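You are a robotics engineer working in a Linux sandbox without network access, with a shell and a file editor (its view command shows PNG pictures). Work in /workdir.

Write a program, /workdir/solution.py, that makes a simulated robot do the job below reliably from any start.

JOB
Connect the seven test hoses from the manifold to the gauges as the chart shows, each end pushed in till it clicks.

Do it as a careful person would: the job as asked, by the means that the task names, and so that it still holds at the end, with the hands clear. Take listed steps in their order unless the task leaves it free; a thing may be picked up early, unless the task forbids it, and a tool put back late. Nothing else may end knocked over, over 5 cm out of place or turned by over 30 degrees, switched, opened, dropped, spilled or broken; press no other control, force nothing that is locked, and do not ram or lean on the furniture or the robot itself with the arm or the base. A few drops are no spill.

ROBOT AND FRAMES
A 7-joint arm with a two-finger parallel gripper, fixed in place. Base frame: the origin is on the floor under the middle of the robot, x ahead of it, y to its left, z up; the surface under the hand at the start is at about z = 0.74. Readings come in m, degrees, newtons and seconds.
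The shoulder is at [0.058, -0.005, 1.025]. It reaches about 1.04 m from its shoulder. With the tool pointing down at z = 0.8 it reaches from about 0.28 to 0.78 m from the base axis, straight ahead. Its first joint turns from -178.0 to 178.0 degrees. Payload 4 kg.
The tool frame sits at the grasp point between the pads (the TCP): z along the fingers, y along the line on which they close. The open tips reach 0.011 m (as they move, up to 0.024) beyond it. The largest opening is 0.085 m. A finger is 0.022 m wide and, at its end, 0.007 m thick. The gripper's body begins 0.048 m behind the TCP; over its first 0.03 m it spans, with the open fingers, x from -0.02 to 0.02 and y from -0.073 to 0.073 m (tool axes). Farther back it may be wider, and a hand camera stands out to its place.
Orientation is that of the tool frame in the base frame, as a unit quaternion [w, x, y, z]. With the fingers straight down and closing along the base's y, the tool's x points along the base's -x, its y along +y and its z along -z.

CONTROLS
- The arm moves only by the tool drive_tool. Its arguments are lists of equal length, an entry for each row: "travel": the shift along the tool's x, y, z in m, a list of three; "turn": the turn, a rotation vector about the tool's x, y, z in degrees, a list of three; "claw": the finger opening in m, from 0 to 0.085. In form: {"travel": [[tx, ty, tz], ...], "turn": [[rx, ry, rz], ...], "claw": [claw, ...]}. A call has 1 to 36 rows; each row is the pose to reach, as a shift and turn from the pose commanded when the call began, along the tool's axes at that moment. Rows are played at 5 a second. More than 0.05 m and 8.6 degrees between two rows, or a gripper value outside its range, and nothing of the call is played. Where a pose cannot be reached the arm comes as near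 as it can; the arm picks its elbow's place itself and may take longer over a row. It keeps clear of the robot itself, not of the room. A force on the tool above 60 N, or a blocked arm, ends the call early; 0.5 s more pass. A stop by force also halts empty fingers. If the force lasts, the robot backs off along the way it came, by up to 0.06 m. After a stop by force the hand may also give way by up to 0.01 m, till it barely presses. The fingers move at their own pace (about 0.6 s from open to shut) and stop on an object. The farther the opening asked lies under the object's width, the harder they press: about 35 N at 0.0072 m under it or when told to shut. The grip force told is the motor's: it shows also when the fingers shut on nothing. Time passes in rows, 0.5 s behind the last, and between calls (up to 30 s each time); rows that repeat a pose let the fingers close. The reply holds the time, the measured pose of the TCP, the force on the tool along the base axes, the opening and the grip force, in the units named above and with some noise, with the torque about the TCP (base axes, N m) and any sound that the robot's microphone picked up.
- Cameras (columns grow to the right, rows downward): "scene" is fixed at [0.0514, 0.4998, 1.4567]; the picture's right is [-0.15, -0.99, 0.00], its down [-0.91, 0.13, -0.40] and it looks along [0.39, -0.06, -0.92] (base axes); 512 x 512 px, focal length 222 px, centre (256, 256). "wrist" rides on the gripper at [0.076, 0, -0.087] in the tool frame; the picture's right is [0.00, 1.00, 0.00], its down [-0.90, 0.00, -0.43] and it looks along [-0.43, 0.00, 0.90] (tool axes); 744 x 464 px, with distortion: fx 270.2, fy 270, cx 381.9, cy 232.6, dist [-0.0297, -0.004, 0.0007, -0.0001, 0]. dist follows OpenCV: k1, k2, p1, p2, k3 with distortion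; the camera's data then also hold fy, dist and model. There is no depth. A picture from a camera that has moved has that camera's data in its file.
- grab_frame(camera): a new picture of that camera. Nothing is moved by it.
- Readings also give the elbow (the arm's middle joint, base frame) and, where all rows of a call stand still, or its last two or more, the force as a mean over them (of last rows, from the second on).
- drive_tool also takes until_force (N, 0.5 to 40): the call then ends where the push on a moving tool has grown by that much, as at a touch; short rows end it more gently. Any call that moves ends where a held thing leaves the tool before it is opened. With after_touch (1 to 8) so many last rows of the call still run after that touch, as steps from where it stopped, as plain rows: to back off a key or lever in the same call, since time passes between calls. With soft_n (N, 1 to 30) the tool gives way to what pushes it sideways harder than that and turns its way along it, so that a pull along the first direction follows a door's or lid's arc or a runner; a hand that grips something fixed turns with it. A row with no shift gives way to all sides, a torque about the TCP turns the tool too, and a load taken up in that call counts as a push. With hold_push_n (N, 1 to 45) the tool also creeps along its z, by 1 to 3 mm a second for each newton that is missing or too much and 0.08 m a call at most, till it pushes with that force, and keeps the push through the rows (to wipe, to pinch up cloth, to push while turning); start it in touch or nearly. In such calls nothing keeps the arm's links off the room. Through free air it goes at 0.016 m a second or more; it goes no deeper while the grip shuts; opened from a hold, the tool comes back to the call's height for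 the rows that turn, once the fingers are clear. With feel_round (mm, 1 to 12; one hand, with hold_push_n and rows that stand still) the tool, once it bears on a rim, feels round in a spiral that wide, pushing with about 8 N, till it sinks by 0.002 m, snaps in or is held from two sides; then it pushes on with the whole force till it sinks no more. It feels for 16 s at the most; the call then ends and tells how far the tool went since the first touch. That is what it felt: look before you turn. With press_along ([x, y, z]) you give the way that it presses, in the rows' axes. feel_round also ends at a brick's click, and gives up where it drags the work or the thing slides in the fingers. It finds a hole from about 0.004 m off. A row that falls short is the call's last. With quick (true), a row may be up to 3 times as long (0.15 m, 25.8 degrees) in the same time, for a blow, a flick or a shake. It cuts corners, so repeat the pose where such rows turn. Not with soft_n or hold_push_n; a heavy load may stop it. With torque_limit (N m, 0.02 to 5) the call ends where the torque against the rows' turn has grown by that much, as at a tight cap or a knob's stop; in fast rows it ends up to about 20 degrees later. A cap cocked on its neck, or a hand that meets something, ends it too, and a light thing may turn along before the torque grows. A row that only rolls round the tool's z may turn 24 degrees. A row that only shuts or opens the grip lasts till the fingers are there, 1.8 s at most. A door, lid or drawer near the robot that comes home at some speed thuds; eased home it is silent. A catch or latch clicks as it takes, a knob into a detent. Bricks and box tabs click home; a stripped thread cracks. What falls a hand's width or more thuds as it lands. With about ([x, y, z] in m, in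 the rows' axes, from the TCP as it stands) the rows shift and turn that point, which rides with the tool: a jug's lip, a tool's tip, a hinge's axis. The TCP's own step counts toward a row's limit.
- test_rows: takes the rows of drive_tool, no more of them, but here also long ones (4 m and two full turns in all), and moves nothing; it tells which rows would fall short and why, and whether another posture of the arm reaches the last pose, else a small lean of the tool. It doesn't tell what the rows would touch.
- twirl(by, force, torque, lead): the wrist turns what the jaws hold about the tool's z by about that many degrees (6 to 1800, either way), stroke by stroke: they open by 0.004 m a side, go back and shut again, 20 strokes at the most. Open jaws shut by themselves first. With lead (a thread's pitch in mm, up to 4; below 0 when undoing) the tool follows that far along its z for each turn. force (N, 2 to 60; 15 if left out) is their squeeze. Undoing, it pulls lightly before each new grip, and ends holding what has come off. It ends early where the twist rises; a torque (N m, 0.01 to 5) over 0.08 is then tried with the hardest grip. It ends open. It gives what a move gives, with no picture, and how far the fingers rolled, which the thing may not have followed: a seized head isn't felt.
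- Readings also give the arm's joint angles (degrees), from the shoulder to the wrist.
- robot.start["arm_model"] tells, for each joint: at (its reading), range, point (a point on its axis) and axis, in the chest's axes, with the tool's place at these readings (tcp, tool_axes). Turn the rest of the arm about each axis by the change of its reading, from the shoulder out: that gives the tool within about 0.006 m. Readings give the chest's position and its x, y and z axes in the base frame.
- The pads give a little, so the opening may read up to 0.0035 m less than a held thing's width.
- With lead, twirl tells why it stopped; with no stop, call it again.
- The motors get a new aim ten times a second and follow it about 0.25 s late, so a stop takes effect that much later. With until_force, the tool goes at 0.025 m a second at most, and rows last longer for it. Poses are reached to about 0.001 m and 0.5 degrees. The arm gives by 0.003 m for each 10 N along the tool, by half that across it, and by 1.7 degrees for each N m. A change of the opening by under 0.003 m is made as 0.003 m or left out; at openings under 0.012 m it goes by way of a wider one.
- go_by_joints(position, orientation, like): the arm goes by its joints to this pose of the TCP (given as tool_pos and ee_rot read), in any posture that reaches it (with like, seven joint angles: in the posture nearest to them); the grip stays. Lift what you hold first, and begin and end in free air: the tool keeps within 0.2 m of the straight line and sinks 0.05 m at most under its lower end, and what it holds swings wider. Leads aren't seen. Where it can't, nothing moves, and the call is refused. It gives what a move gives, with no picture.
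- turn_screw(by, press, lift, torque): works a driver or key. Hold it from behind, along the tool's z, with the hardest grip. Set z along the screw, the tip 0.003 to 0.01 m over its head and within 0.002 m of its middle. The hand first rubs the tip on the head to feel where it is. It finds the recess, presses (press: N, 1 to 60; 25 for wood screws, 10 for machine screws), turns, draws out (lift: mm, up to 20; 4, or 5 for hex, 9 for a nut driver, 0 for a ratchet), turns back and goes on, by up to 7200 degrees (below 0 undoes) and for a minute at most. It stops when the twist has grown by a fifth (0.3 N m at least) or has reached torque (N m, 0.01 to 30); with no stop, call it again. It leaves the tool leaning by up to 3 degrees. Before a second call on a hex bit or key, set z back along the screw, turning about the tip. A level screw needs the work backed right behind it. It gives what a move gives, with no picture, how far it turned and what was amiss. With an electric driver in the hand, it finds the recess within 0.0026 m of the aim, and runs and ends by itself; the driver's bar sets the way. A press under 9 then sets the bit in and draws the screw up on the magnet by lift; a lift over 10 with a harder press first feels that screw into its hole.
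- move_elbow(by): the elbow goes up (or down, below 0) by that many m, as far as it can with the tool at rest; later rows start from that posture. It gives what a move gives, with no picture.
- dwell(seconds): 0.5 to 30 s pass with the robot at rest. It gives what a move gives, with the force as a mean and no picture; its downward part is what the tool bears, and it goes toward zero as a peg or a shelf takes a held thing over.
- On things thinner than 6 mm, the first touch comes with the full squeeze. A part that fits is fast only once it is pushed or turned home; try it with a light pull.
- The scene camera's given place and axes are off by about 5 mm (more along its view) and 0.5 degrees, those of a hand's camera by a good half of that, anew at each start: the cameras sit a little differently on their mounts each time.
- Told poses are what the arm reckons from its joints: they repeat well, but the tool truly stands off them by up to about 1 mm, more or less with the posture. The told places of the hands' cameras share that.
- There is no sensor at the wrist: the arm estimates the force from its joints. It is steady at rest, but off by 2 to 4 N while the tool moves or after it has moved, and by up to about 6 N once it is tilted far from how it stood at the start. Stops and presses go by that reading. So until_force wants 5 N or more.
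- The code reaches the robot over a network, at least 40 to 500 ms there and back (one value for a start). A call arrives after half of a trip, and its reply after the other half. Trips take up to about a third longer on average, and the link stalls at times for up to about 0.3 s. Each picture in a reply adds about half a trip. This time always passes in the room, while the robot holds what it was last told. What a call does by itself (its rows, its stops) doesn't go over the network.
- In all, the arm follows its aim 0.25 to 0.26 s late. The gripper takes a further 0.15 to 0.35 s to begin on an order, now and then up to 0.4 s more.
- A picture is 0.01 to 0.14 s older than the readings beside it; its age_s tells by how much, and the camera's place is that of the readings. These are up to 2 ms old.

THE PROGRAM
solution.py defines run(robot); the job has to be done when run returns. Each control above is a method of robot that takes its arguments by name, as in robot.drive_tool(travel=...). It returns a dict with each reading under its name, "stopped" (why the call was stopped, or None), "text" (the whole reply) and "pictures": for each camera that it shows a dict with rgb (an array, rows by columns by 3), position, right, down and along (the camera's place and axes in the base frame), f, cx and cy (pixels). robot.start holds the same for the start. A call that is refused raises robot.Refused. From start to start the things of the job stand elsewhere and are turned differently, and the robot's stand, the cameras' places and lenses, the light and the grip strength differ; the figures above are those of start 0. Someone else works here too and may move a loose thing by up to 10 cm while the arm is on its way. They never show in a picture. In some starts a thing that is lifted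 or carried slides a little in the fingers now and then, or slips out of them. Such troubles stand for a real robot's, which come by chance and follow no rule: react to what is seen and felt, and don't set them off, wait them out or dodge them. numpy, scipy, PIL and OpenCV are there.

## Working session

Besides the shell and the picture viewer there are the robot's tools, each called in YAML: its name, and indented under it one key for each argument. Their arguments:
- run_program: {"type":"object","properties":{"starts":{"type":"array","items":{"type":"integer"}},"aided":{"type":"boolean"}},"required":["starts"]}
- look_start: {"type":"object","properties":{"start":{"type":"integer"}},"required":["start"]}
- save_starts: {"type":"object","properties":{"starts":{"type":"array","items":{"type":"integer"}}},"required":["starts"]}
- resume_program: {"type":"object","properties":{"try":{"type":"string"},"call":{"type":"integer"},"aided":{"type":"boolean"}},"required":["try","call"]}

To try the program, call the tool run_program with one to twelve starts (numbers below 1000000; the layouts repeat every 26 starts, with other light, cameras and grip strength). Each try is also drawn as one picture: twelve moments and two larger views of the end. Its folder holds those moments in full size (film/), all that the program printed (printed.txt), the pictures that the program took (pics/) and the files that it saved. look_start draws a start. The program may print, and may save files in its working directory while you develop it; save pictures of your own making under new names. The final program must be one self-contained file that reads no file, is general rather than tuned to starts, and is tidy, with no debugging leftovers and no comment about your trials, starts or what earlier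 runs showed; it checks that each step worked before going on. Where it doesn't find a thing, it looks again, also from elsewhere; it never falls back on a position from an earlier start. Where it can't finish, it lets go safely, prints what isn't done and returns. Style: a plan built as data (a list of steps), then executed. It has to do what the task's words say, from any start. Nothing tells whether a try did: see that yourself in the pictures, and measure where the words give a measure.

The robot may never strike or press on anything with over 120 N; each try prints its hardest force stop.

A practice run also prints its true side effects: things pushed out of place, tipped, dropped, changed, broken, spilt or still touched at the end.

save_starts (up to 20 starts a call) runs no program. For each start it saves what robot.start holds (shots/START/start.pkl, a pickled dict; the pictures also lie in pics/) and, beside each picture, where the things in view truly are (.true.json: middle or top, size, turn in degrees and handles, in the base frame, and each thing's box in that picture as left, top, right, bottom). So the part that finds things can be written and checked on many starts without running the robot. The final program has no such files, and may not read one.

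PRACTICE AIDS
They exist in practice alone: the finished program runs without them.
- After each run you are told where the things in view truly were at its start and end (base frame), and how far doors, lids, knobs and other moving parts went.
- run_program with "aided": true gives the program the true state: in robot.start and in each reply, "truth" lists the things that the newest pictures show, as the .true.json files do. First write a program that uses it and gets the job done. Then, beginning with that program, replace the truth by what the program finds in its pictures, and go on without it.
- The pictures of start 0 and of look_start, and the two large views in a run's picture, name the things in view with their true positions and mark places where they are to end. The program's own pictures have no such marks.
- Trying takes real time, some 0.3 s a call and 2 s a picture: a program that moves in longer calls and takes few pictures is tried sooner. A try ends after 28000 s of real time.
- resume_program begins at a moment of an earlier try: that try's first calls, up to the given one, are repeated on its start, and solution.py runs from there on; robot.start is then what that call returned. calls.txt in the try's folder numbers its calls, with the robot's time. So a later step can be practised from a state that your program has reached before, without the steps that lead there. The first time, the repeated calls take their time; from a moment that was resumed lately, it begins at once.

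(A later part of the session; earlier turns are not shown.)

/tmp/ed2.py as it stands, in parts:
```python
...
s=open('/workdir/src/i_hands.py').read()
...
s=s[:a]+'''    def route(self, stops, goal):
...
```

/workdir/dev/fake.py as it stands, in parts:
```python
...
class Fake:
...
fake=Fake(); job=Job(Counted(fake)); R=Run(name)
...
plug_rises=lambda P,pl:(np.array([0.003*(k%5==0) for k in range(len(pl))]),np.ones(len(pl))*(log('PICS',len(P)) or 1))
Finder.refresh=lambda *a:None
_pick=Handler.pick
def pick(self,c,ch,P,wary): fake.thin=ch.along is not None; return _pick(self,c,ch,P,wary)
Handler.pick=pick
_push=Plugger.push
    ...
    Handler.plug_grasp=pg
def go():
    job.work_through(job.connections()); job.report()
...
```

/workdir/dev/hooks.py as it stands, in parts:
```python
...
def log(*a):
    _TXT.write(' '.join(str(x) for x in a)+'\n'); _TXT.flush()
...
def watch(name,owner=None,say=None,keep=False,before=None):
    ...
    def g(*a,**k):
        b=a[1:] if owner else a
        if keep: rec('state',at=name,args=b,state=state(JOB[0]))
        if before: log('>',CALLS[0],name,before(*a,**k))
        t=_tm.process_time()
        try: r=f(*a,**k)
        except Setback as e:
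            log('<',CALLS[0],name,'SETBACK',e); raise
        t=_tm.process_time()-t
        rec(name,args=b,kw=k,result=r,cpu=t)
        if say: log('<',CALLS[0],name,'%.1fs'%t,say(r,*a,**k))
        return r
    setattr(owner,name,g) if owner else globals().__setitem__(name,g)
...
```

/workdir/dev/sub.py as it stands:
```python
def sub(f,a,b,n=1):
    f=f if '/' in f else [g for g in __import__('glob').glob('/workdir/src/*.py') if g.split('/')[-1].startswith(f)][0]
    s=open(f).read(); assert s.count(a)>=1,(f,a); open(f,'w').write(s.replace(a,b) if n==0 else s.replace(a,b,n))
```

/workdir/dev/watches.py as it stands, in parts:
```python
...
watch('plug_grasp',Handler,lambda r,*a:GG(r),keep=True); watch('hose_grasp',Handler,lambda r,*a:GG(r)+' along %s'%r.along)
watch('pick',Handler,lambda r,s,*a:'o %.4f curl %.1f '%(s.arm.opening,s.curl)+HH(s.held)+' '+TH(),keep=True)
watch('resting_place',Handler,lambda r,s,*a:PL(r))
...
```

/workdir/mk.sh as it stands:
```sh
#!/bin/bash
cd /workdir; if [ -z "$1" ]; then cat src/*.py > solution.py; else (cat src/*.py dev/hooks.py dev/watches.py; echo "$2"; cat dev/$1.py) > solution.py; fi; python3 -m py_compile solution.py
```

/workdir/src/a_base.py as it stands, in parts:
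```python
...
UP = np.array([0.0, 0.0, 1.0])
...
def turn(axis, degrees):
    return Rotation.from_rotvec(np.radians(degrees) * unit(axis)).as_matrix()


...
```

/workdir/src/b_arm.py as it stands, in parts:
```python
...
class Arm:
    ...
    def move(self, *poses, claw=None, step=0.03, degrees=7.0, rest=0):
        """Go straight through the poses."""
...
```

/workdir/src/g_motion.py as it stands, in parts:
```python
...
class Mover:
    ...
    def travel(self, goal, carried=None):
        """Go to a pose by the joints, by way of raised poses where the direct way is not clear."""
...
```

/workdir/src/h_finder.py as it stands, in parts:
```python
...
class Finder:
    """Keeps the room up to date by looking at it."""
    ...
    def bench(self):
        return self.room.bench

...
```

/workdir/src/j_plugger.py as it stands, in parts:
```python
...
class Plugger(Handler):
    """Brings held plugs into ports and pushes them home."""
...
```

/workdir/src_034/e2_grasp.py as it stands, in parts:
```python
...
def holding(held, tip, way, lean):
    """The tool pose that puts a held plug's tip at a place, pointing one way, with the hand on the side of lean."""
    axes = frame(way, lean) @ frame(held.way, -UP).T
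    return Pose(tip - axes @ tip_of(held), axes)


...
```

run_program:
  starts: [31,34,44,35,41,49,28,38,46,37,43,45]
  aided: true

```text
start 31: the program ran to its end; ended at 133 s after 42 calls; force stops 0; side effects: th black hose a is still touched; picture: runs/035_start31/film.png
truly, at the start (base frame, m): red test hose middle [0.442, 0.085, 0.751]; red hose plug middle [0.358, 0.141, 0.749], turned 55.0 degrees; red hose plug middle [0.376, 0.17, 0.749], turned 33.0 degrees; blue test hose middle [0.057, 0.454, 0.743]; blue hose plug middle [0.154, 0.407, 0.747], turned 165.0 degrees; blue hose plug middle [0.165, 0.446, 0.747], turned 173.0 degrees; yellow test hose middle [0.757, 0.265, 0.743]; yellow hose plug middle [0.655, 0.301, 0.747], turned 153.0 degrees; yellow hose plug middle [0.675, 0.335, 0.747], turned 150.0 degrees; green test hose middle [0.222, 0.682, 0.743]; green hose plug middle [0.314, 0.626, 0.747], turned 163.0 degrees; green hose plug middle [0.328, 0.664, 0.747], turned 158.0 degrees; white test hose middle [0.532, 0.041, 0.744]; white hose plug middle [0.427, 0.057, 0.747], turned 155.0 degrees; white hose plug middle [0.435, 0.087, 0.748], turned -15.0 degrees; orange test hose middle [0.165, 0.629, 0.743]
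truly, at the end (base frame, m): red test hose middle [0.442, 0.085, 0.751]; red hose plug middle [0.358, 0.141, 0.749], turned 55.0 degrees; red hose plug middle [0.376, 0.17, 0.749], turned 33.0 degrees; blue test hose middle [0.057, 0.454, 0.743]; blue hose plug middle [0.154, 0.407, 0.747], turned 165.0 degrees; blue hose plug middle [0.165, 0.446, 0.747], turned 173.0 degrees; yellow test hose middle [0.757, 0.265, 0.743]; yellow hose plug middle [0.655, 0.301, 0.747], turned 153.0 degrees; yellow hose plug middle [0.675, 0.335, 0.747], turned 150.0 degrees; green test hose middle [0.222, 0.682, 0.743]; green hose plug middle [0.314, 0.626, 0.747], turned 163.0 degrees; green hose plug middle [0.328, 0.664, 0.747], turned 158.0 degrees; white test hose middle [0.532, 0.041, 0.744]; white hose plug middle [0.427, 0.057, 0.747], turned 155.0 degrees; white hose plug middle [0.435, 0.087, 0.748], turned -15.0 degrees; orange test hose middle [0.165, 0.629, 0.743]
EXC TypeError: <lambda>() got an unexpected keyword argument 'wary'
seated 0 t 133.3 calls 42

start 34: the program ran to its end; ended at 140 s after 50 calls; force stops 0; side effects: th black hose b is still touched; picture: runs/035_start34/film.png
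truly, at the start (base frame, m): red test hose middle [0.399, -0.19, 0.745]; red hose plug middle [0.434, -0.088, 0.747], turned 44.0 degrees; red hose plug middle [0.469, -0.108, 0.747], turned 74.0 degrees; blue test hose middle [0.475, 0.366, 0.743]; blue hose plug middle [0.421, 0.274, 0.747], turned 73.0 degrees; blue hose plug middle [0.456, 0.259, 0.747], turned 77.0 degrees; yellow test hose middle [0.811, -0.276, 0.743]; yellow hose plug middle [0.742, -0.192, 0.747], turned 122.0 degrees; yellow hose plug middle [0.778, -0.173, 0.747], turned 119.0 degrees; green test hose middle [0.648, 0.369, 0.743]; green hose plug middle [0.618, 0.265, 0.747], turned 88.0 degrees; green hose plug middle [0.658, 0.261, 0.747], turned 83.0 degrees; white test hose middle [0.377, -0.275, 0.743]; white hose plug middle [0.409, -0.172, 0.747], turned 51.0 degrees; white hose plug middle [0.444, -0.19, 0.747], turned 50.0 degrees; orange test hose middle [0.538, 0.375, 0.745]
truly, at the end (base frame, m): red test hose middle [0.399, -0.19, 0.745]; red hose plug middle [0.434, -0.088, 0.747], turned 44.0 degrees; red hose plug middle [0.469, -0.108, 0.747], turned 74.0 degrees; blue test hose middle [0.475, 0.366, 0.743]; blue hose plug middle [0.421, 0.274, 0.747], turned 73.0 degrees; blue hose plug middle [0.456, 0.259, 0.747], turned 77.0 degrees; yellow test hose middle [0.811, -0.276, 0.743]; yellow hose plug middle [0.742, -0.192, 0.747], turned 122.0 degrees; yellow hose plug middle [0.778, -0.173, 0.747], turned 119.0 degrees; green test hose middle [0.648, 0.369, 0.743]; green hose plug middle [0.618, 0.265, 0.747], turned 88.0 degrees; green hose plug middle [0.658, 0.261, 0.747], turned 83.0 degrees; white test hose middle [0.377, -0.275, 0.743]; white hose plug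 middle [0.444, -0.19, 0.747], turned 50.0 degrees; orange test hose middle [0.538, 0.375, 0.745]; orange hose plug middle [0.537, 0.267, 0.747], turned -8.0 degrees
EXC TypeError: <lambda>() got an unexpected keyword argument 'wary'
seated 0 t 139.5 calls 50

start 44: the program ran to its end; ended at 120 s after 42 calls; force stops 0; side effects: th red hose a is still touched; picture: runs/035_start44/film.png
truly, at the start (base frame, m): red test hose middle [0.689, 0.129, 0.745]; red hose plug middle [0.597, 0.184, 0.747], turned -150.0 degrees; red hose plug middle [0.62, 0.213, 0.747], turned -154.0 degrees; blue test hose middle [0.151, 0.566, 0.743]; blue hose plug middle [0.187, 0.465, 0.747], turned 120.0 degrees; blue hose plug middle [0.222, 0.485, 0.747], turned 128.0 degrees; yellow test hose middle [0.751, 0.258, 0.743]; yellow hose plug middle [0.677, 0.337, 0.747], turned 124.0 degrees; yellow hose plug middle [0.711, 0.358, 0.747], turned 124.0 degrees; green test hose middle [0.232, 0.752, 0.743]; green hose plug middle [0.27, 0.651, 0.747], turned 93.0 degrees; green hose plug middle [0.304, 0.672, 0.747], turned 120.0 degrees; white test hose middle [0.551, 0.063, 0.743]; white hose plug middle [0.483, 0.147, 0.747], turned 123.0 degrees; white hose plug middle [0.518, 0.166, 0.747], turned 115.0 degrees; orange test hose middle [0.258, 0.618, 0.743]
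truly, at the end (base frame, m): red test hose middle [0.689, 0.129, 0.745]; red hose plug middle [0.598, 0.185, 0.747], turned -140.0 degrees; red hose plug middle [0.62, 0.213, 0.747], turned -154.0 degrees; blue test hose middle [0.151, 0.566, 0.743]; blue hose plug middle [0.222, 0.485, 0.747], turned 128.0 degrees; yellow test hose middle [0.751, 0.258, 0.743]; yellow hose plug middle [0.677, 0.337, 0.747], turned 124.0 degrees; yellow hose plug middle [0.711, 0.358, 0.747], turned 124.0 degrees; green test hose middle [0.232, 0.752, 0.743]; white test hose middle [0.551, 0.063, 0.743]; white hose plug middle [0.483, 0.147, 0.747], turned 123.0 degrees; white hose plug middle [0.518, 0.166, 0.747], turned 115.0 degrees; orange test hose middle [0.258, 0.618, 0.743]; orange hose plug middle [0.35, 0.57, 0.747], turned 155.0 degrees; orange hose plug middle [0.368, 0.605, 0.747], turned 169.0 degrees; black test hose middle [0.724, 0.134, 0.745]
EXC TypeError: <lambda>() got an unexpected keyword argument 'wary'
seated 0 t 119.6 calls 42

start 35: the program ran to its end; ended at 134 s after 42 calls; force stops 0; side effects: th white hose a is still touched; picture: runs/035_start35/film.png
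truly, at the start (base frame, m): red test hose middle [0.453, 0.135, 0.743]; red hose plug middle [0.347, 0.155, 0.747], turned 150.0 degrees; red hose plug middle [0.361, 0.192, 0.747], turned 146.0 degrees; blue test hose middle [0.171, 0.541, 0.743]; blue hose plug middle [0.255, 0.474, 0.747], turned 152.0 degrees; blue hose plug middle [0.273, 0.509, 0.747], turned 160.0 degrees; yellow test hose middle [0.739, 0.24, 0.743]; yellow hose plug middle [0.631, 0.249, 0.747], turned 168.0 degrees; yellow hose plug middle [0.642, 0.288, 0.747], turned 164.0 degrees; green test hose middle [0.168, 0.702, 0.743]; green hose plug middle [0.208, 0.601, 0.747], turned 126.0 degrees; green hose plug middle [0.242, 0.623, 0.747], turned 121.0 degrees; white test hose middle [0.486, -0.027, 0.743]; white hose plug middle [0.44, 0.071, 0.747], turned 80.0 degrees; white hose plug middle [0.478, 0.081, 0.748], turned 105.0 degrees; orange test hose middle [0.059, 0.559, 0.743]
truly, at the end (base frame, m): red test hose middle [0.453, 0.135, 0.743]; red hose plug middle [0.347, 0.155, 0.747], turned 150.0 degrees; red hose plug middle [0.361, 0.192, 0.747], turned 146.0 degrees; blue test hose middle [0.171, 0.541, 0.743]; blue hose plug middle [0.255, 0.474, 0.747], turned 152.0 degrees; blue hose plug middle [0.273, 0.509, 0.747], turned 160.0 degrees; yellow test hose middle [0.739, 0.24, 0.743]; yellow hose plug middle [0.631, 0.249, 0.747], turned 168.0 degrees; yellow hose plug middle [0.642, 0.288, 0.747], turned 164.0 degrees; green test hose middle [0.168, 0.702, 0.743]; green hose plug middle [0.208, 0.601, 0.747], turned 126.0 degrees; green hose plug middle [0.242, 0.623, 0.747], turned 121.0 degrees; white test hose middle [0.486, -0.027, 0.743]; white hose plug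 middle [0.44, 0.071, 0.747], turned 36.0 degrees; white hose plug middle [0.478, 0.081, 0.748], turned 105.0 degrees; orange test hose middle [0.059, 0.559, 0.743]
EXC TypeError: <lambda>() got an unexpected keyword argument 'wary'
seated 0 t 134.3 calls 42

start 41: the program ran to its end; ended at 131 s after 42 calls; force stops 0; side effects: th white hose a is still touched; picture: runs/035_start41/film.png
truly, at the start (base frame, m): red test hose middle [0.479, -0.219, 0.743]; red hose plug middle [0.518, -0.119, 0.747], turned 35.0 degrees; red hose plug middle [0.553, -0.14, 0.747], turned 35.0 degrees; blue test hose middle [0.612, 0.289, 0.743]; blue hose plug middle [0.537, 0.211, 0.747], turned 57.0 degrees; blue hose plug middle [0.571, 0.19, 0.747], turned 65.0 degrees; yellow test hose middle [0.84, -0.327, 0.743]; yellow hose plug middle [0.819, -0.221, 0.747], turned 94.0 degrees; yellow hose plug middle [0.859, -0.22, 0.747], turned 90.0 degrees; green test hose middle [0.75, 0.378, 0.746]; green hose plug middle [0.761, 0.272, 0.747], turned -85.0 degrees; green hose plug middle [0.797, 0.286, 0.748], turned -58.0 degrees; white test hose middle [0.57, -0.316, 0.743]; white hose plug middle [0.528, -0.219, 0.747], turned 104.0 degrees; white hose plug middle [0.563, -0.208, 0.747], turned 104.0 degrees; orange test hose middle [0.699, 0.299, 0.743]
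truly, at the end (base frame, m): red test hose middle [0.479, -0.219, 0.743]; red hose plug middle [0.518, -0.119, 0.747], turned 35.0 degrees; red hose plug middle [0.553, -0.14, 0.747], turned 34.0 degrees; blue test hose middle [0.612, 0.289, 0.743]; blue hose plug middle [0.537, 0.211, 0.747], turned 57.0 degrees; blue hose plug middle [0.571, 0.19, 0.747], turned 65.0 degrees; yellow test hose middle [0.84, -0.327, 0.743]; yellow hose plug middle [0.819, -0.221, 0.747], turned 94.0 degrees; yellow hose plug middle [0.859, -0.22, 0.747], turned 90.0 degrees; green test hose middle [0.75, 0.378, 0.746]; green hose plug middle [0.761, 0.272, 0.747], turned -85.0 degrees; white test hose middle [0.57, -0.316, 0.743]; white hose plug middle [0.527, -0.219, 0.747], turned -9.0 degrees; white hose plug middle [0.563, -0.208, 0.747], turned 103.0 degrees; orange test hose middle [0.699, 0.299, 0.743]; orange hose plug middle [0.712, 0.193, 0.747], turned 84.0 degrees
EXC TypeError: <lambda>() got an unexpected keyword argument 'wary'
seated 0 t 131.3 calls 42

start 49: the program ran to its end; ended at 135 s after 42 calls; force stops 0; side effects: th white hose a is still touched; picture: runs/035_start49/film.png
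truly, at the start (base frame, m): red test hose middle [0.547, 0.182, 0.743]; red hose plug middle [0.443, 0.216, 0.747], turned 148.0 degrees; red hose plug middle [0.465, 0.25, 0.747], turned 146.0 degrees; blue test hose middle [0.13, 0.571, 0.743]; blue hose plug middle [0.175, 0.473, 0.747], turned 126.0 degrees; blue hose plug middle [0.208, 0.497, 0.747], turned 157.0 degrees; yellow test hose middle [0.806, 0.276, 0.743]; yellow hose plug middle [0.706, 0.317, 0.747], turned 150.0 degrees; yellow hose plug middle [0.728, 0.35, 0.747], turned 147.0 degrees; green test hose middle [0.339, 0.708, 0.743]; green hose plug middle [0.356, 0.601, 0.747], turned 113.0 degrees; green hose plug middle [0.394, 0.615, 0.747], turned 109.0 degrees; white test hose middle [0.61, 0.021, 0.743]; white hose plug middle [0.543, 0.105, 0.747], turned 124.0 degrees; white hose plug middle [0.578, 0.124, 0.747], turned 103.0 degrees; orange test hose middle [0.22, 0.526, 0.752]
truly, at the end (base frame, m): red test hose middle [0.547, 0.182, 0.743]; red hose plug middle [0.443, 0.216, 0.747], turned 148.0 degrees; red hose plug middle [0.465, 0.25, 0.747], turned 146.0 degrees; blue test hose middle [0.13, 0.571, 0.743]; blue hose plug middle [0.175, 0.473, 0.747], turned 126.0 degrees; blue hose plug middle [0.208, 0.497, 0.747], turned 157.0 degrees; yellow test hose middle [0.806, 0.276, 0.743]; yellow hose plug middle [0.706, 0.317, 0.747], turned 150.0 degrees; yellow hose plug middle [0.728, 0.35, 0.747], turned 147.0 degrees; green test hose middle [0.339, 0.708, 0.743]; green hose plug middle [0.356, 0.601, 0.747], turned 113.0 degrees; green hose plug middle [0.394, 0.615, 0.747], turned 109.0 degrees; white test hose middle [0.61, 0.021, 0.743]; white hose plug middle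 [0.543, 0.105, 0.748], turned 43.0 degrees; white hose plug middle [0.578, 0.124, 0.747], turned 103.0 degrees; orange test hose middle [0.22, 0.526, 0.752]
EXC TypeError: <lambda>() got an unexpected keyword argument 'wary'
seated 0 t 134.9 calls 42

start 28: the program ran to its end; ended at 139 s after 42 calls; force stops 0; side effects: th yellow hose b is still touched; picture: runs/035_start28/film.png
truly, at the start (base frame, m): red test hose middle [0.421, -0.27, 0.745]; red hose plug middle [0.397, -0.164, 0.747], turned 63.0 degrees; red hose plug middle [0.438, -0.163, 0.748], turned -89.0 degrees; blue test hose middle [0.286, 0.357, 0.743]; blue hose plug middle [0.323, 0.256, 0.747], turned 123.0 degrees; blue hose plug middle [0.357, 0.276, 0.747], turned 131.0 degrees; yellow test hose middle [0.563, -0.288, 0.743]; yellow hose plug middle [0.573, -0.18, 0.747], turned 76.0 degrees; yellow hose plug middle [0.612, -0.192, 0.747], turned 75.0 degrees; green test hose middle [0.561, 0.375, 0.743]; green hose plug middle [0.597, 0.273, 0.747], turned 124.0 degrees; green hose plug middle [0.632, 0.293, 0.747], turned 119.0 degrees; white test hose middle [0.283, -0.265, 0.743]; white hose plug middle [0.296, -0.158, 0.747], turned 76.0 degrees; white hose plug middle [0.334, -0.17, 0.747], turned 69.0 degrees; orange test hose middle [0.48, 0.299, 0.743]
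truly, at the end (base frame, m): red test hose middle [0.421, -0.27, 0.745]; red hose plug middle [0.397, -0.164, 0.747], turned 63.0 degrees; red hose plug middle [0.438, -0.163, 0.748], turned -89.0 degrees; blue test hose middle [0.286, 0.357, 0.743]; blue hose plug middle [0.323, 0.256, 0.747], turned 123.0 degrees; blue hose plug middle [0.357, 0.276, 0.747], turned 131.0 degrees; yellow test hose middle [0.563, -0.288, 0.743]; yellow hose plug middle [0.573, -0.18, 0.747], turned 76.0 degrees; yellow hose plug middle [0.612, -0.192, 0.747], turned 0.0 degrees; green test hose middle [0.561, 0.375, 0.743]; white test hose middle [0.283, -0.265, 0.743]; white hose plug middle [0.296, -0.158, 0.747], turned 76.0 degrees; orange test hose middle [0.48, 0.299, 0.743]; orange hose plug middle [0.457, 0.193, 0.747], turned 91.0 degrees; black test hose middle [0.461, -0.258, 0.747]; black hose plug middle [0.503, -0.164, 0.748], turned -113.0 degrees
EXC TypeError: <lambda>() got an unexpected keyword argument 'wary'
seated 0 t 139.0 calls 42

start 38: the program ran to its end; ended at 136 s after 50 calls; force stops 0; side effects: th yellow hose b is still touched; picture: runs/035_start38/film.png
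truly, at the start (base frame, m): red test hose middle [0.686, 0.182, 0.743]; red hose plug middle [0.604, 0.252, 0.747], turned 126.0 degrees; red hose plug middle [0.635, 0.277, 0.747], turned 120.0 degrees; blue test hose middle [0.331, 0.595, 0.743]; blue hose plug middle [0.415, 0.532, 0.747], turned 163.0 degrees; blue hose plug middle [0.429, 0.552, 0.747], turned 156.0 degrees; yellow test hose middle [0.687, 0.313, 0.749]; yellow hose plug middle [0.592, 0.344, 0.747], turned -146.0 degrees; yellow hose plug middle [0.602, 0.383, 0.747], turned 78.0 degrees; green test hose middle [0.341, 0.738, 0.745]; green hose plug middle [0.398, 0.654, 0.748], turned -65.0 degrees; green hose plug middle [0.424, 0.672, 0.747], turned -12.0 degrees; white test hose middle [0.582, 0.092, 0.743]; white hose plug middle [0.511, 0.173, 0.747], turned 123.0 degrees; white hose plug middle [0.545, 0.193, 0.747], turned 116.0 degrees; orange test hose middle [0.237, 0.662, 0.744]
truly, at the end (base frame, m): red test hose middle [0.686, 0.182, 0.743]; red hose plug middle [0.604, 0.252, 0.747], turned 126.0 degrees; red hose plug middle [0.635, 0.277, 0.747], turned 120.0 degrees; blue test hose middle [0.331, 0.595, 0.743]; blue hose plug middle [0.415, 0.532, 0.747], turned 163.0 degrees; blue hose plug middle [0.429, 0.552, 0.747], turned 156.0 degrees; yellow test hose middle [0.687, 0.312, 0.75]; yellow hose plug middle [0.592, 0.344, 0.747], turned -146.0 degrees; yellow hose plug middle [0.603, 0.382, 0.748], turned 73.0 degrees; green test hose middle [0.341, 0.738, 0.745]; green hose plug middle [0.398, 0.654, 0.748], turned -65.0 degrees; green hose plug middle [0.424, 0.672, 0.747], turned -12.0 degrees; white test hose middle [0.582, 0.092, 0.743]; white hose plug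 middle [0.511, 0.173, 0.747], turned 123.0 degrees; white hose plug middle [0.545, 0.193, 0.747], turned 116.0 degrees; orange test hose middle [0.237, 0.662, 0.744]
EXC TypeError: <lambda>() got an unexpected keyword argument 'wary'
seated 0 t 135.5 calls 50

start 46: the program ran to its end; ended at 113 s after 42 calls; force stops 0; side effects: th white hose b is still touched; picture: runs/035_start46/film.png
truly, at the start (base frame, m): red test hose middle [0.407, -0.342, 0.743]; red hose plug middle [0.399, -0.234, 0.747], turned 80.0 degrees; red hose plug middle [0.438, -0.238, 0.747], turned 74.0 degrees; blue test hose middle [0.352, 0.201, 0.743]; blue hose plug middle [0.333, 0.095, 0.747], turned 90.0 degrees; blue hose plug middle [0.373, 0.095, 0.747], turned 98.0 degrees; yellow test hose middle [0.581, -0.379, 0.743]; yellow hose plug middle [0.584, -0.271, 0.747], turned 81.0 degrees; yellow hose plug middle [0.623, -0.28, 0.747], turned 78.0 degrees; green test hose middle [0.61, 0.299, 0.743]; green hose plug middle [0.545, 0.213, 0.747], turned 67.0 degrees; green hose plug middle [0.581, 0.195, 0.747], turned 62.0 degrees; white test hose middle [0.268, -0.284, 0.743]; white hose plug middle [0.299, -0.182, 0.747], turned 62.0 degrees; white hose plug middle [0.335, -0.2, 0.747], turned 27.0 degrees; orange test hose middle [0.492, 0.293, 0.743]
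truly, at the end (base frame, m): red test hose middle [0.407, -0.342, 0.743]; red hose plug middle [0.399, -0.234, 0.747], turned 80.0 degrees; red hose plug middle [0.438, -0.238, 0.747], turned 74.0 degrees; blue test hose middle [0.352, 0.201, 0.743]; blue hose plug middle [0.333, 0.095, 0.747], turned 90.0 degrees; blue hose plug middle [0.373, 0.095, 0.747], turned 98.0 degrees; yellow test hose middle [0.581, -0.379, 0.743]; yellow hose plug middle [0.584, -0.271, 0.747], turned 81.0 degrees; yellow hose plug middle [0.623, -0.28, 0.747], turned 78.0 degrees; green test hose middle [0.61, 0.299, 0.743]; green hose plug middle [0.545, 0.213, 0.747], turned 67.0 degrees; green hose plug middle [0.581, 0.195, 0.747], turned 62.0 degrees; white test hose middle [0.268, -0.284, 0.743]; white hose plug middle [0.299, -0.182, 0.747], turned 62.0 degrees; white hose plug middle [0.335, -0.2, 0.747], turned 0.0 degrees; orange test hose middle [0.492, 0.293, 0.743]
EXC TypeError: <lambda>() got an unexpected keyword argument 'wary'
seated 0 t 113.0 calls 42

start 37: the program ran to its end; ended at 128 s after 42 calls; force stops 0; side effects: th white hose a is still touched; picture: runs/035_start37/film.png
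truly, at the start (base frame, m): red test hose middle [0.575, 0.229, 0.743]; red hose plug middle [0.476, 0.272, 0.747], turned 150.0 degrees; red hose plug middle [0.511, 0.293, 0.747], turned 95.0 degrees; blue test hose middle [0.153, 0.681, 0.743]; blue hose plug middle [0.19, 0.58, 0.747], turned 121.0 degrees; blue hose plug middle [0.224, 0.6, 0.747], turned 129.0 degrees; yellow test hose middle [0.83, 0.349, 0.743]; yellow hose plug middle [0.728, 0.386, 0.747], turned 153.0 degrees; yellow hose plug middle [0.749, 0.42, 0.747], turned 149.0 degrees; green test hose middle [0.24, 0.77, 0.745]; green hose plug middle [0.334, 0.716, 0.747], turned 72.0 degrees; green hose plug middle [0.345, 0.746, 0.747], turned 82.0 degrees; white test hose middle [0.603, 0.112, 0.743]; white hose plug middle [0.531, 0.192, 0.747], turned 125.0 degrees; white hose plug middle [0.566, 0.213, 0.747], turned 104.0 degrees; orange test hose middle [0.198, 0.723, 0.743]
truly, at the end (base frame, m): red test hose middle [0.575, 0.229, 0.743]; red hose plug middle [0.476, 0.272, 0.747], turned 150.0 degrees; red hose plug middle [0.511, 0.293, 0.747], turned 95.0 degrees; blue test hose middle [0.153, 0.681, 0.743]; blue hose plug middle [0.19, 0.58, 0.747], turned 121.0 degrees; blue hose plug middle [0.224, 0.6, 0.747], turned 129.0 degrees; yellow test hose middle [0.83, 0.349, 0.743]; yellow hose plug middle [0.728, 0.386, 0.747], turned 153.0 degrees; yellow hose plug middle [0.749, 0.42, 0.747], turned 149.0 degrees; green test hose middle [0.24, 0.77, 0.745]; green hose plug middle [0.334, 0.716, 0.747], turned 72.0 degrees; green hose plug middle [0.345, 0.746, 0.747], turned 82.0 degrees; white test hose middle [0.603, 0.112, 0.743]; white hose plug middle [0.532, 0.193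, 0.747], turned -175.0 degrees; white hose plug middle [0.566, 0.213, 0.747], turned 104.0 degrees; orange test hose middle [0.198, 0.723, 0.743]
EXC TypeError: <lambda>() got an unexpected keyword argument 'wary'
seated 0 t 128.1 calls 42

start 43: the program ran to its end; ended at 106 s after 42 calls; force stops 0; side effects: th white hose a is still touched; picture: runs/035_start43/film.png
truly, at the start (base frame, m): red test hose middle [0.023, -0.476, 0.743]; red hose plug middle [0.131, -0.49, 0.747], turned -45.0 degrees; red hose plug middle [0.118, -0.528, 0.747], turned -26.0 degrees; blue test hose middle [0.72, -0.476, 0.743]; blue hose plug middle [0.642, -0.401, 0.747], turned -33.0 degrees; blue hose plug middle [0.62, -0.435, 0.747], turned -25.0 degrees; yellow test hose middle [0.043, -0.671, 0.743]; yellow hose plug middle [0.15, -0.681, 0.748], turned -15.0 degrees; yellow hose plug middle [0.139, -0.719, 0.747], turned -15.0 degrees; green test hose middle [0.683, -0.711, 0.743]; green hose plug middle [0.576, -0.731, 0.747], turned 25.0 degrees; green hose plug middle [0.591, -0.768, 0.747], turned 20.0 degrees; white test hose middle [0.122, -0.453, 0.748]; white hose plug middle [0.221, -0.416, 0.747], turned -3.0 degrees; white hose plug middle [0.23, -0.455, 0.747], turned 11.0 degrees; orange test hose middle [0.605, -0.544, 0.743]
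truly, at the end (base frame, m): red test hose middle [0.023, -0.476, 0.743]; red hose plug middle [0.131, -0.49, 0.747], turned -45.0 degrees; red hose plug middle [0.118, -0.528, 0.747], turned -26.0 degrees; blue test hose middle [0.72, -0.476, 0.743]; blue hose plug middle [0.642, -0.401, 0.747], turned -33.0 degrees; blue hose plug middle [0.62, -0.435, 0.747], turned -25.0 degrees; yellow test hose middle [0.043, -0.671, 0.743]; yellow hose plug middle [0.15, -0.681, 0.748], turned -15.0 degrees; yellow hose plug middle [0.139, -0.719, 0.747], turned -15.0 degrees; green test hose middle [0.683, -0.711, 0.743]; green hose plug middle [0.576, -0.731, 0.747], turned 25.0 degrees; green hose plug middle [0.591, -0.768, 0.747], turned 20.0 degrees; white test hose middle [0.122, -0.453, 0.748]; white hose plug middle [0.221, -0.417, 0.747], turned 107.0 degrees; white hose plug middle [0.23, -0.455, 0.747], turned 11.0 degrees; orange test hose middle [0.605, -0.544, 0.743]
EXC TypeError: <lambda>() got an unexpected keyword argument 'wary'
seated 0 t 106.4 calls 42

start 45: the program ran to its end; ended at 122 s after 42 calls; force stops 0; side effects: th white hose a is still touched; picture: runs/035_start45/film.png
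truly, at the start (base frame, m): red test hose middle [0.595, 0.228, 0.743]; red hose plug middle [0.496, 0.272, 0.747], turned 142.0 degrees; red hose plug middle [0.519, 0.305, 0.747], turned 136.0 degrees; blue test hose middle [-0.038, 0.623, 0.743]; blue hose plug middle [0.057, 0.573, 0.747], turned 165.0 degrees; blue hose plug middle [0.069, 0.611, 0.747], turned -146.0 degrees; yellow test hose middle [0.719, 0.424, 0.743]; yellow hose plug middle [0.627, 0.48, 0.747], turned 142.0 degrees; yellow hose plug middle [0.653, 0.51, 0.747], turned 138.0 degrees; green test hose middle [0.184, 0.763, 0.743]; green hose plug middle [0.273, 0.701, 0.747], turned 159.0 degrees; green hose plug middle [0.289, 0.738, 0.748], turned 156.0 degrees; white test hose middle [0.477, 0.177, 0.743]; white hose plug middle [0.391, 0.241, 0.747], turned 138.0 degrees; white hose plug middle [0.42, 0.269, 0.747], turned 129.0 degrees; orange test hose middle [0.09, 0.733, 0.743]
truly, at the end (base frame, m): red test hose middle [0.595, 0.228, 0.743]; red hose plug middle [0.496, 0.272, 0.747], turned 142.0 degrees; red hose plug middle [0.519, 0.305, 0.747], turned 136.0 degrees; blue test hose middle [-0.038, 0.623, 0.743]; blue hose plug middle [0.057, 0.573, 0.747], turned 165.0 degrees; blue hose plug middle [0.069, 0.611, 0.747], turned -146.0 degrees; yellow test hose middle [0.719, 0.424, 0.743]; yellow hose plug middle [0.627, 0.48, 0.747], turned 142.0 degrees; yellow hose plug middle [0.653, 0.51, 0.747], turned 138.0 degrees; green test hose middle [0.184, 0.763, 0.743]; green hose plug middle [0.273, 0.701, 0.747], turned 159.0 degrees; green hose plug middle [0.289, 0.738, 0.748], turned 156.0 degrees; white test hose middle [0.477, 0.177, 0.743]; white hose plug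 middle [0.391, 0.242, 0.747], turned 172.0 degrees; white hose plug middle [0.42, 0.269, 0.747], turned 129.0 degrees; orange test hose middle [0.09, 0.733, 0.743]
EXC TypeError: <lambda>() got an unexpected keyword argument 'wary'
seated 0 t 121.9 calls 42
```

```bash
cd /workdir && cat > /tmp/ed7.py <<'EOF'
exec(open('/workdir/dev/sub.py').read())
sub('/workdir/dev/watches.py',"watch('pick',Handler,lambda r,s,*a:","watch('pick',Handler,lambda r,s,*a,**k:")
sub('/workdir/dev/hooks.py',"        if say: log('<',CALLS[0],name,'%.1fs'%t,say(r,*a,**k))\n","""        if say:
            try: log('<',CALLS[0],name,'%.1fs'%t,say(r,*a,**k))
            except Exception as e: log('<',CALLS[0],name,'HOOKERROR',repr(e))
""")
sub('/workdir/dev/hooks.py',"        if before: log('>',CALLS[0],name,before(*a,**k))\n","""        if before:
            try: log('>',CALLS[0],name,before(*a,**k))
            except Exception as e: log('>',CALLS[0],name,'HOOKERROR',repr(e))
""")
sub('/workdir/dev/fake.py',"return _pick(self,c,ch,P,wary)","return _pick(self,c,ch,P,wary=wary)")
# random faults so that the recovery paths get exercised
sub('/workdir/dev/fake.py',"def go():","""if os.environ.get('FAULT'):
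    _r=np.random.default_rng(int(os.environ['FAULT'])); _dt=Fake.drive_tool
    def dt(s,travel,turn,claw,**k):
        if k.get('until_force',0) in (11,14) and _r.random()<0.12:
            n=max(1,len(travel)//2); r=_dt(s,travel[:n],turn[:n],claw[:n],**k); r['stopped']='as was asked'; return r
        if _r.random()<0.002: s.heard='heard: pop'
        return _dt(s,travel,turn,claw,**k)
    Fake.drive_tool=dt
    def push(self,port,lean,force,*a,**k):
        if force>15: self.arm.move(holding(self.held,self.bench.ports[port]-0.012*UP,-UP,lean)); return _r.random()<0.5
        return _push(self,port,lean,force,*a)
    Plugger.push=push
    spot_port=lambda pic,port,reach:np.zeros(2) if reach==0.003 else None
    del Finder.refresh; Finder.refresh=_refresh
def go():""")
sub('/workdir/dev/fake.py',"Finder.refresh=lambda *a:None","_refresh=Finder.refresh; Finder.refresh=lambda *a:None")
EOF
python3 /tmp/ed7.py; export OMP_NUM_THREADS=1 OPENBLAS_NUM_THREADS=1;  (FAULT=1 python3 dev/fake.py 016_start12) 2>&1 | tail -5 & (FAULT=2 python3 dev/fake.py 016_start20 2>&1 | tail -3); wait; grep -hE "PRINT|Trace|Error|HOOK|^!" /tmp/fake016_start12/log.txt /tmp/fake016_start20/log.txt | cut -c1-170 | sed -E 's/[0-9]+//g; s/(red|blue|green|white|black|yellow|orange)/X/g' | sort | uniq -c | sort -rn | head -30
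```

```text
seated 14 t 2254.9 calls 792
Still running in the background as job /tmp/bash_jobs.1000/032a3fd8c4ab (pid 12712).
```

```bash
cd /workdir; kill -- -$(cat /tmp/bash_jobs.1000/032a3fd8c4ab/pid); for f in /tmp/fake016_start12/log.txt /tmp/fake016_start20/log.txt; do wc -l $f; tail -3 $f | cut -c1-200; done;  grep -hE "PRINT|Trace|Error|HOOK|^!" /tmp/fake016_start12/log.txt /tmp/fake016_start20/log.txt | cut -c1-170 | sed -E 's/[0-9]+//g; s/(red|blue|green|white|black|yellow|orange)/X/g' | sort | uniq -c | sort -rn | head -30
```

```text
2550 /tmp/fake016_start12/log.txt
1717 PIC wrist
< 1717 locate 1.7s blue 2 pics r3.60 (-166.6 63.1 7.5) az0 el0 s0.80 | (-166.6 63.1 7.5) az0 el0 s0.80 
< 1717 plug_grasp 0.1s cost inf (-166.6 63.1 7.5) az0 el0 s0.80 tilt 56 roll 0 depth 0.0 claw 28 flip 1
1052 /tmp/fake016_start20/log.txt
===== 790 t=2251 draw the hand back
791 go_by 2254.9 0 q [-7, -18, 0, 115, 3, 66, 5] (7.1 -98.4 346.0) F [0, 0, 0] o 0.03 5   
792 PIC wrist
     40 PRINT plug in both ends of the X hose: the X hose cannot be taken
     35 PRINT plug in one end of the X hose: the X hose cannot be taken
      2 PRINT plug in one end of the X hose: something is in the way before port G
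      1 PRINT press doubtful plugs home: something is in the way before port INLET
      1 PRINT press doubtful plugs home: something is in the way before port D
      1 PRINT press doubtful plugs home: something is in the way before port C
      1 PRINT plug in one end of the X hose: something is in the way before port E
      1 PRINT plug in one end of the X hose: something is in the way before port D
      1 PRINT plug in both ends of the X hose: something is in the way before port RELIEF
      1 PRINT plug in both ends of the X hose: something is in the way before port LOW
      1 PRINT plug in both ends of the X hose: a hose is caught on something
      1 PRINT clear the way for the X hose: the X hose cannot be taken
      1 PRINT clear the way for the X hose: a hose is caught on something
```

```bash
cd /workdir; ./mk.sh full "TMAX=3000"; python3 -m pyflakes solution.py 2>/dev/null | head
```

```text
(no output)
```

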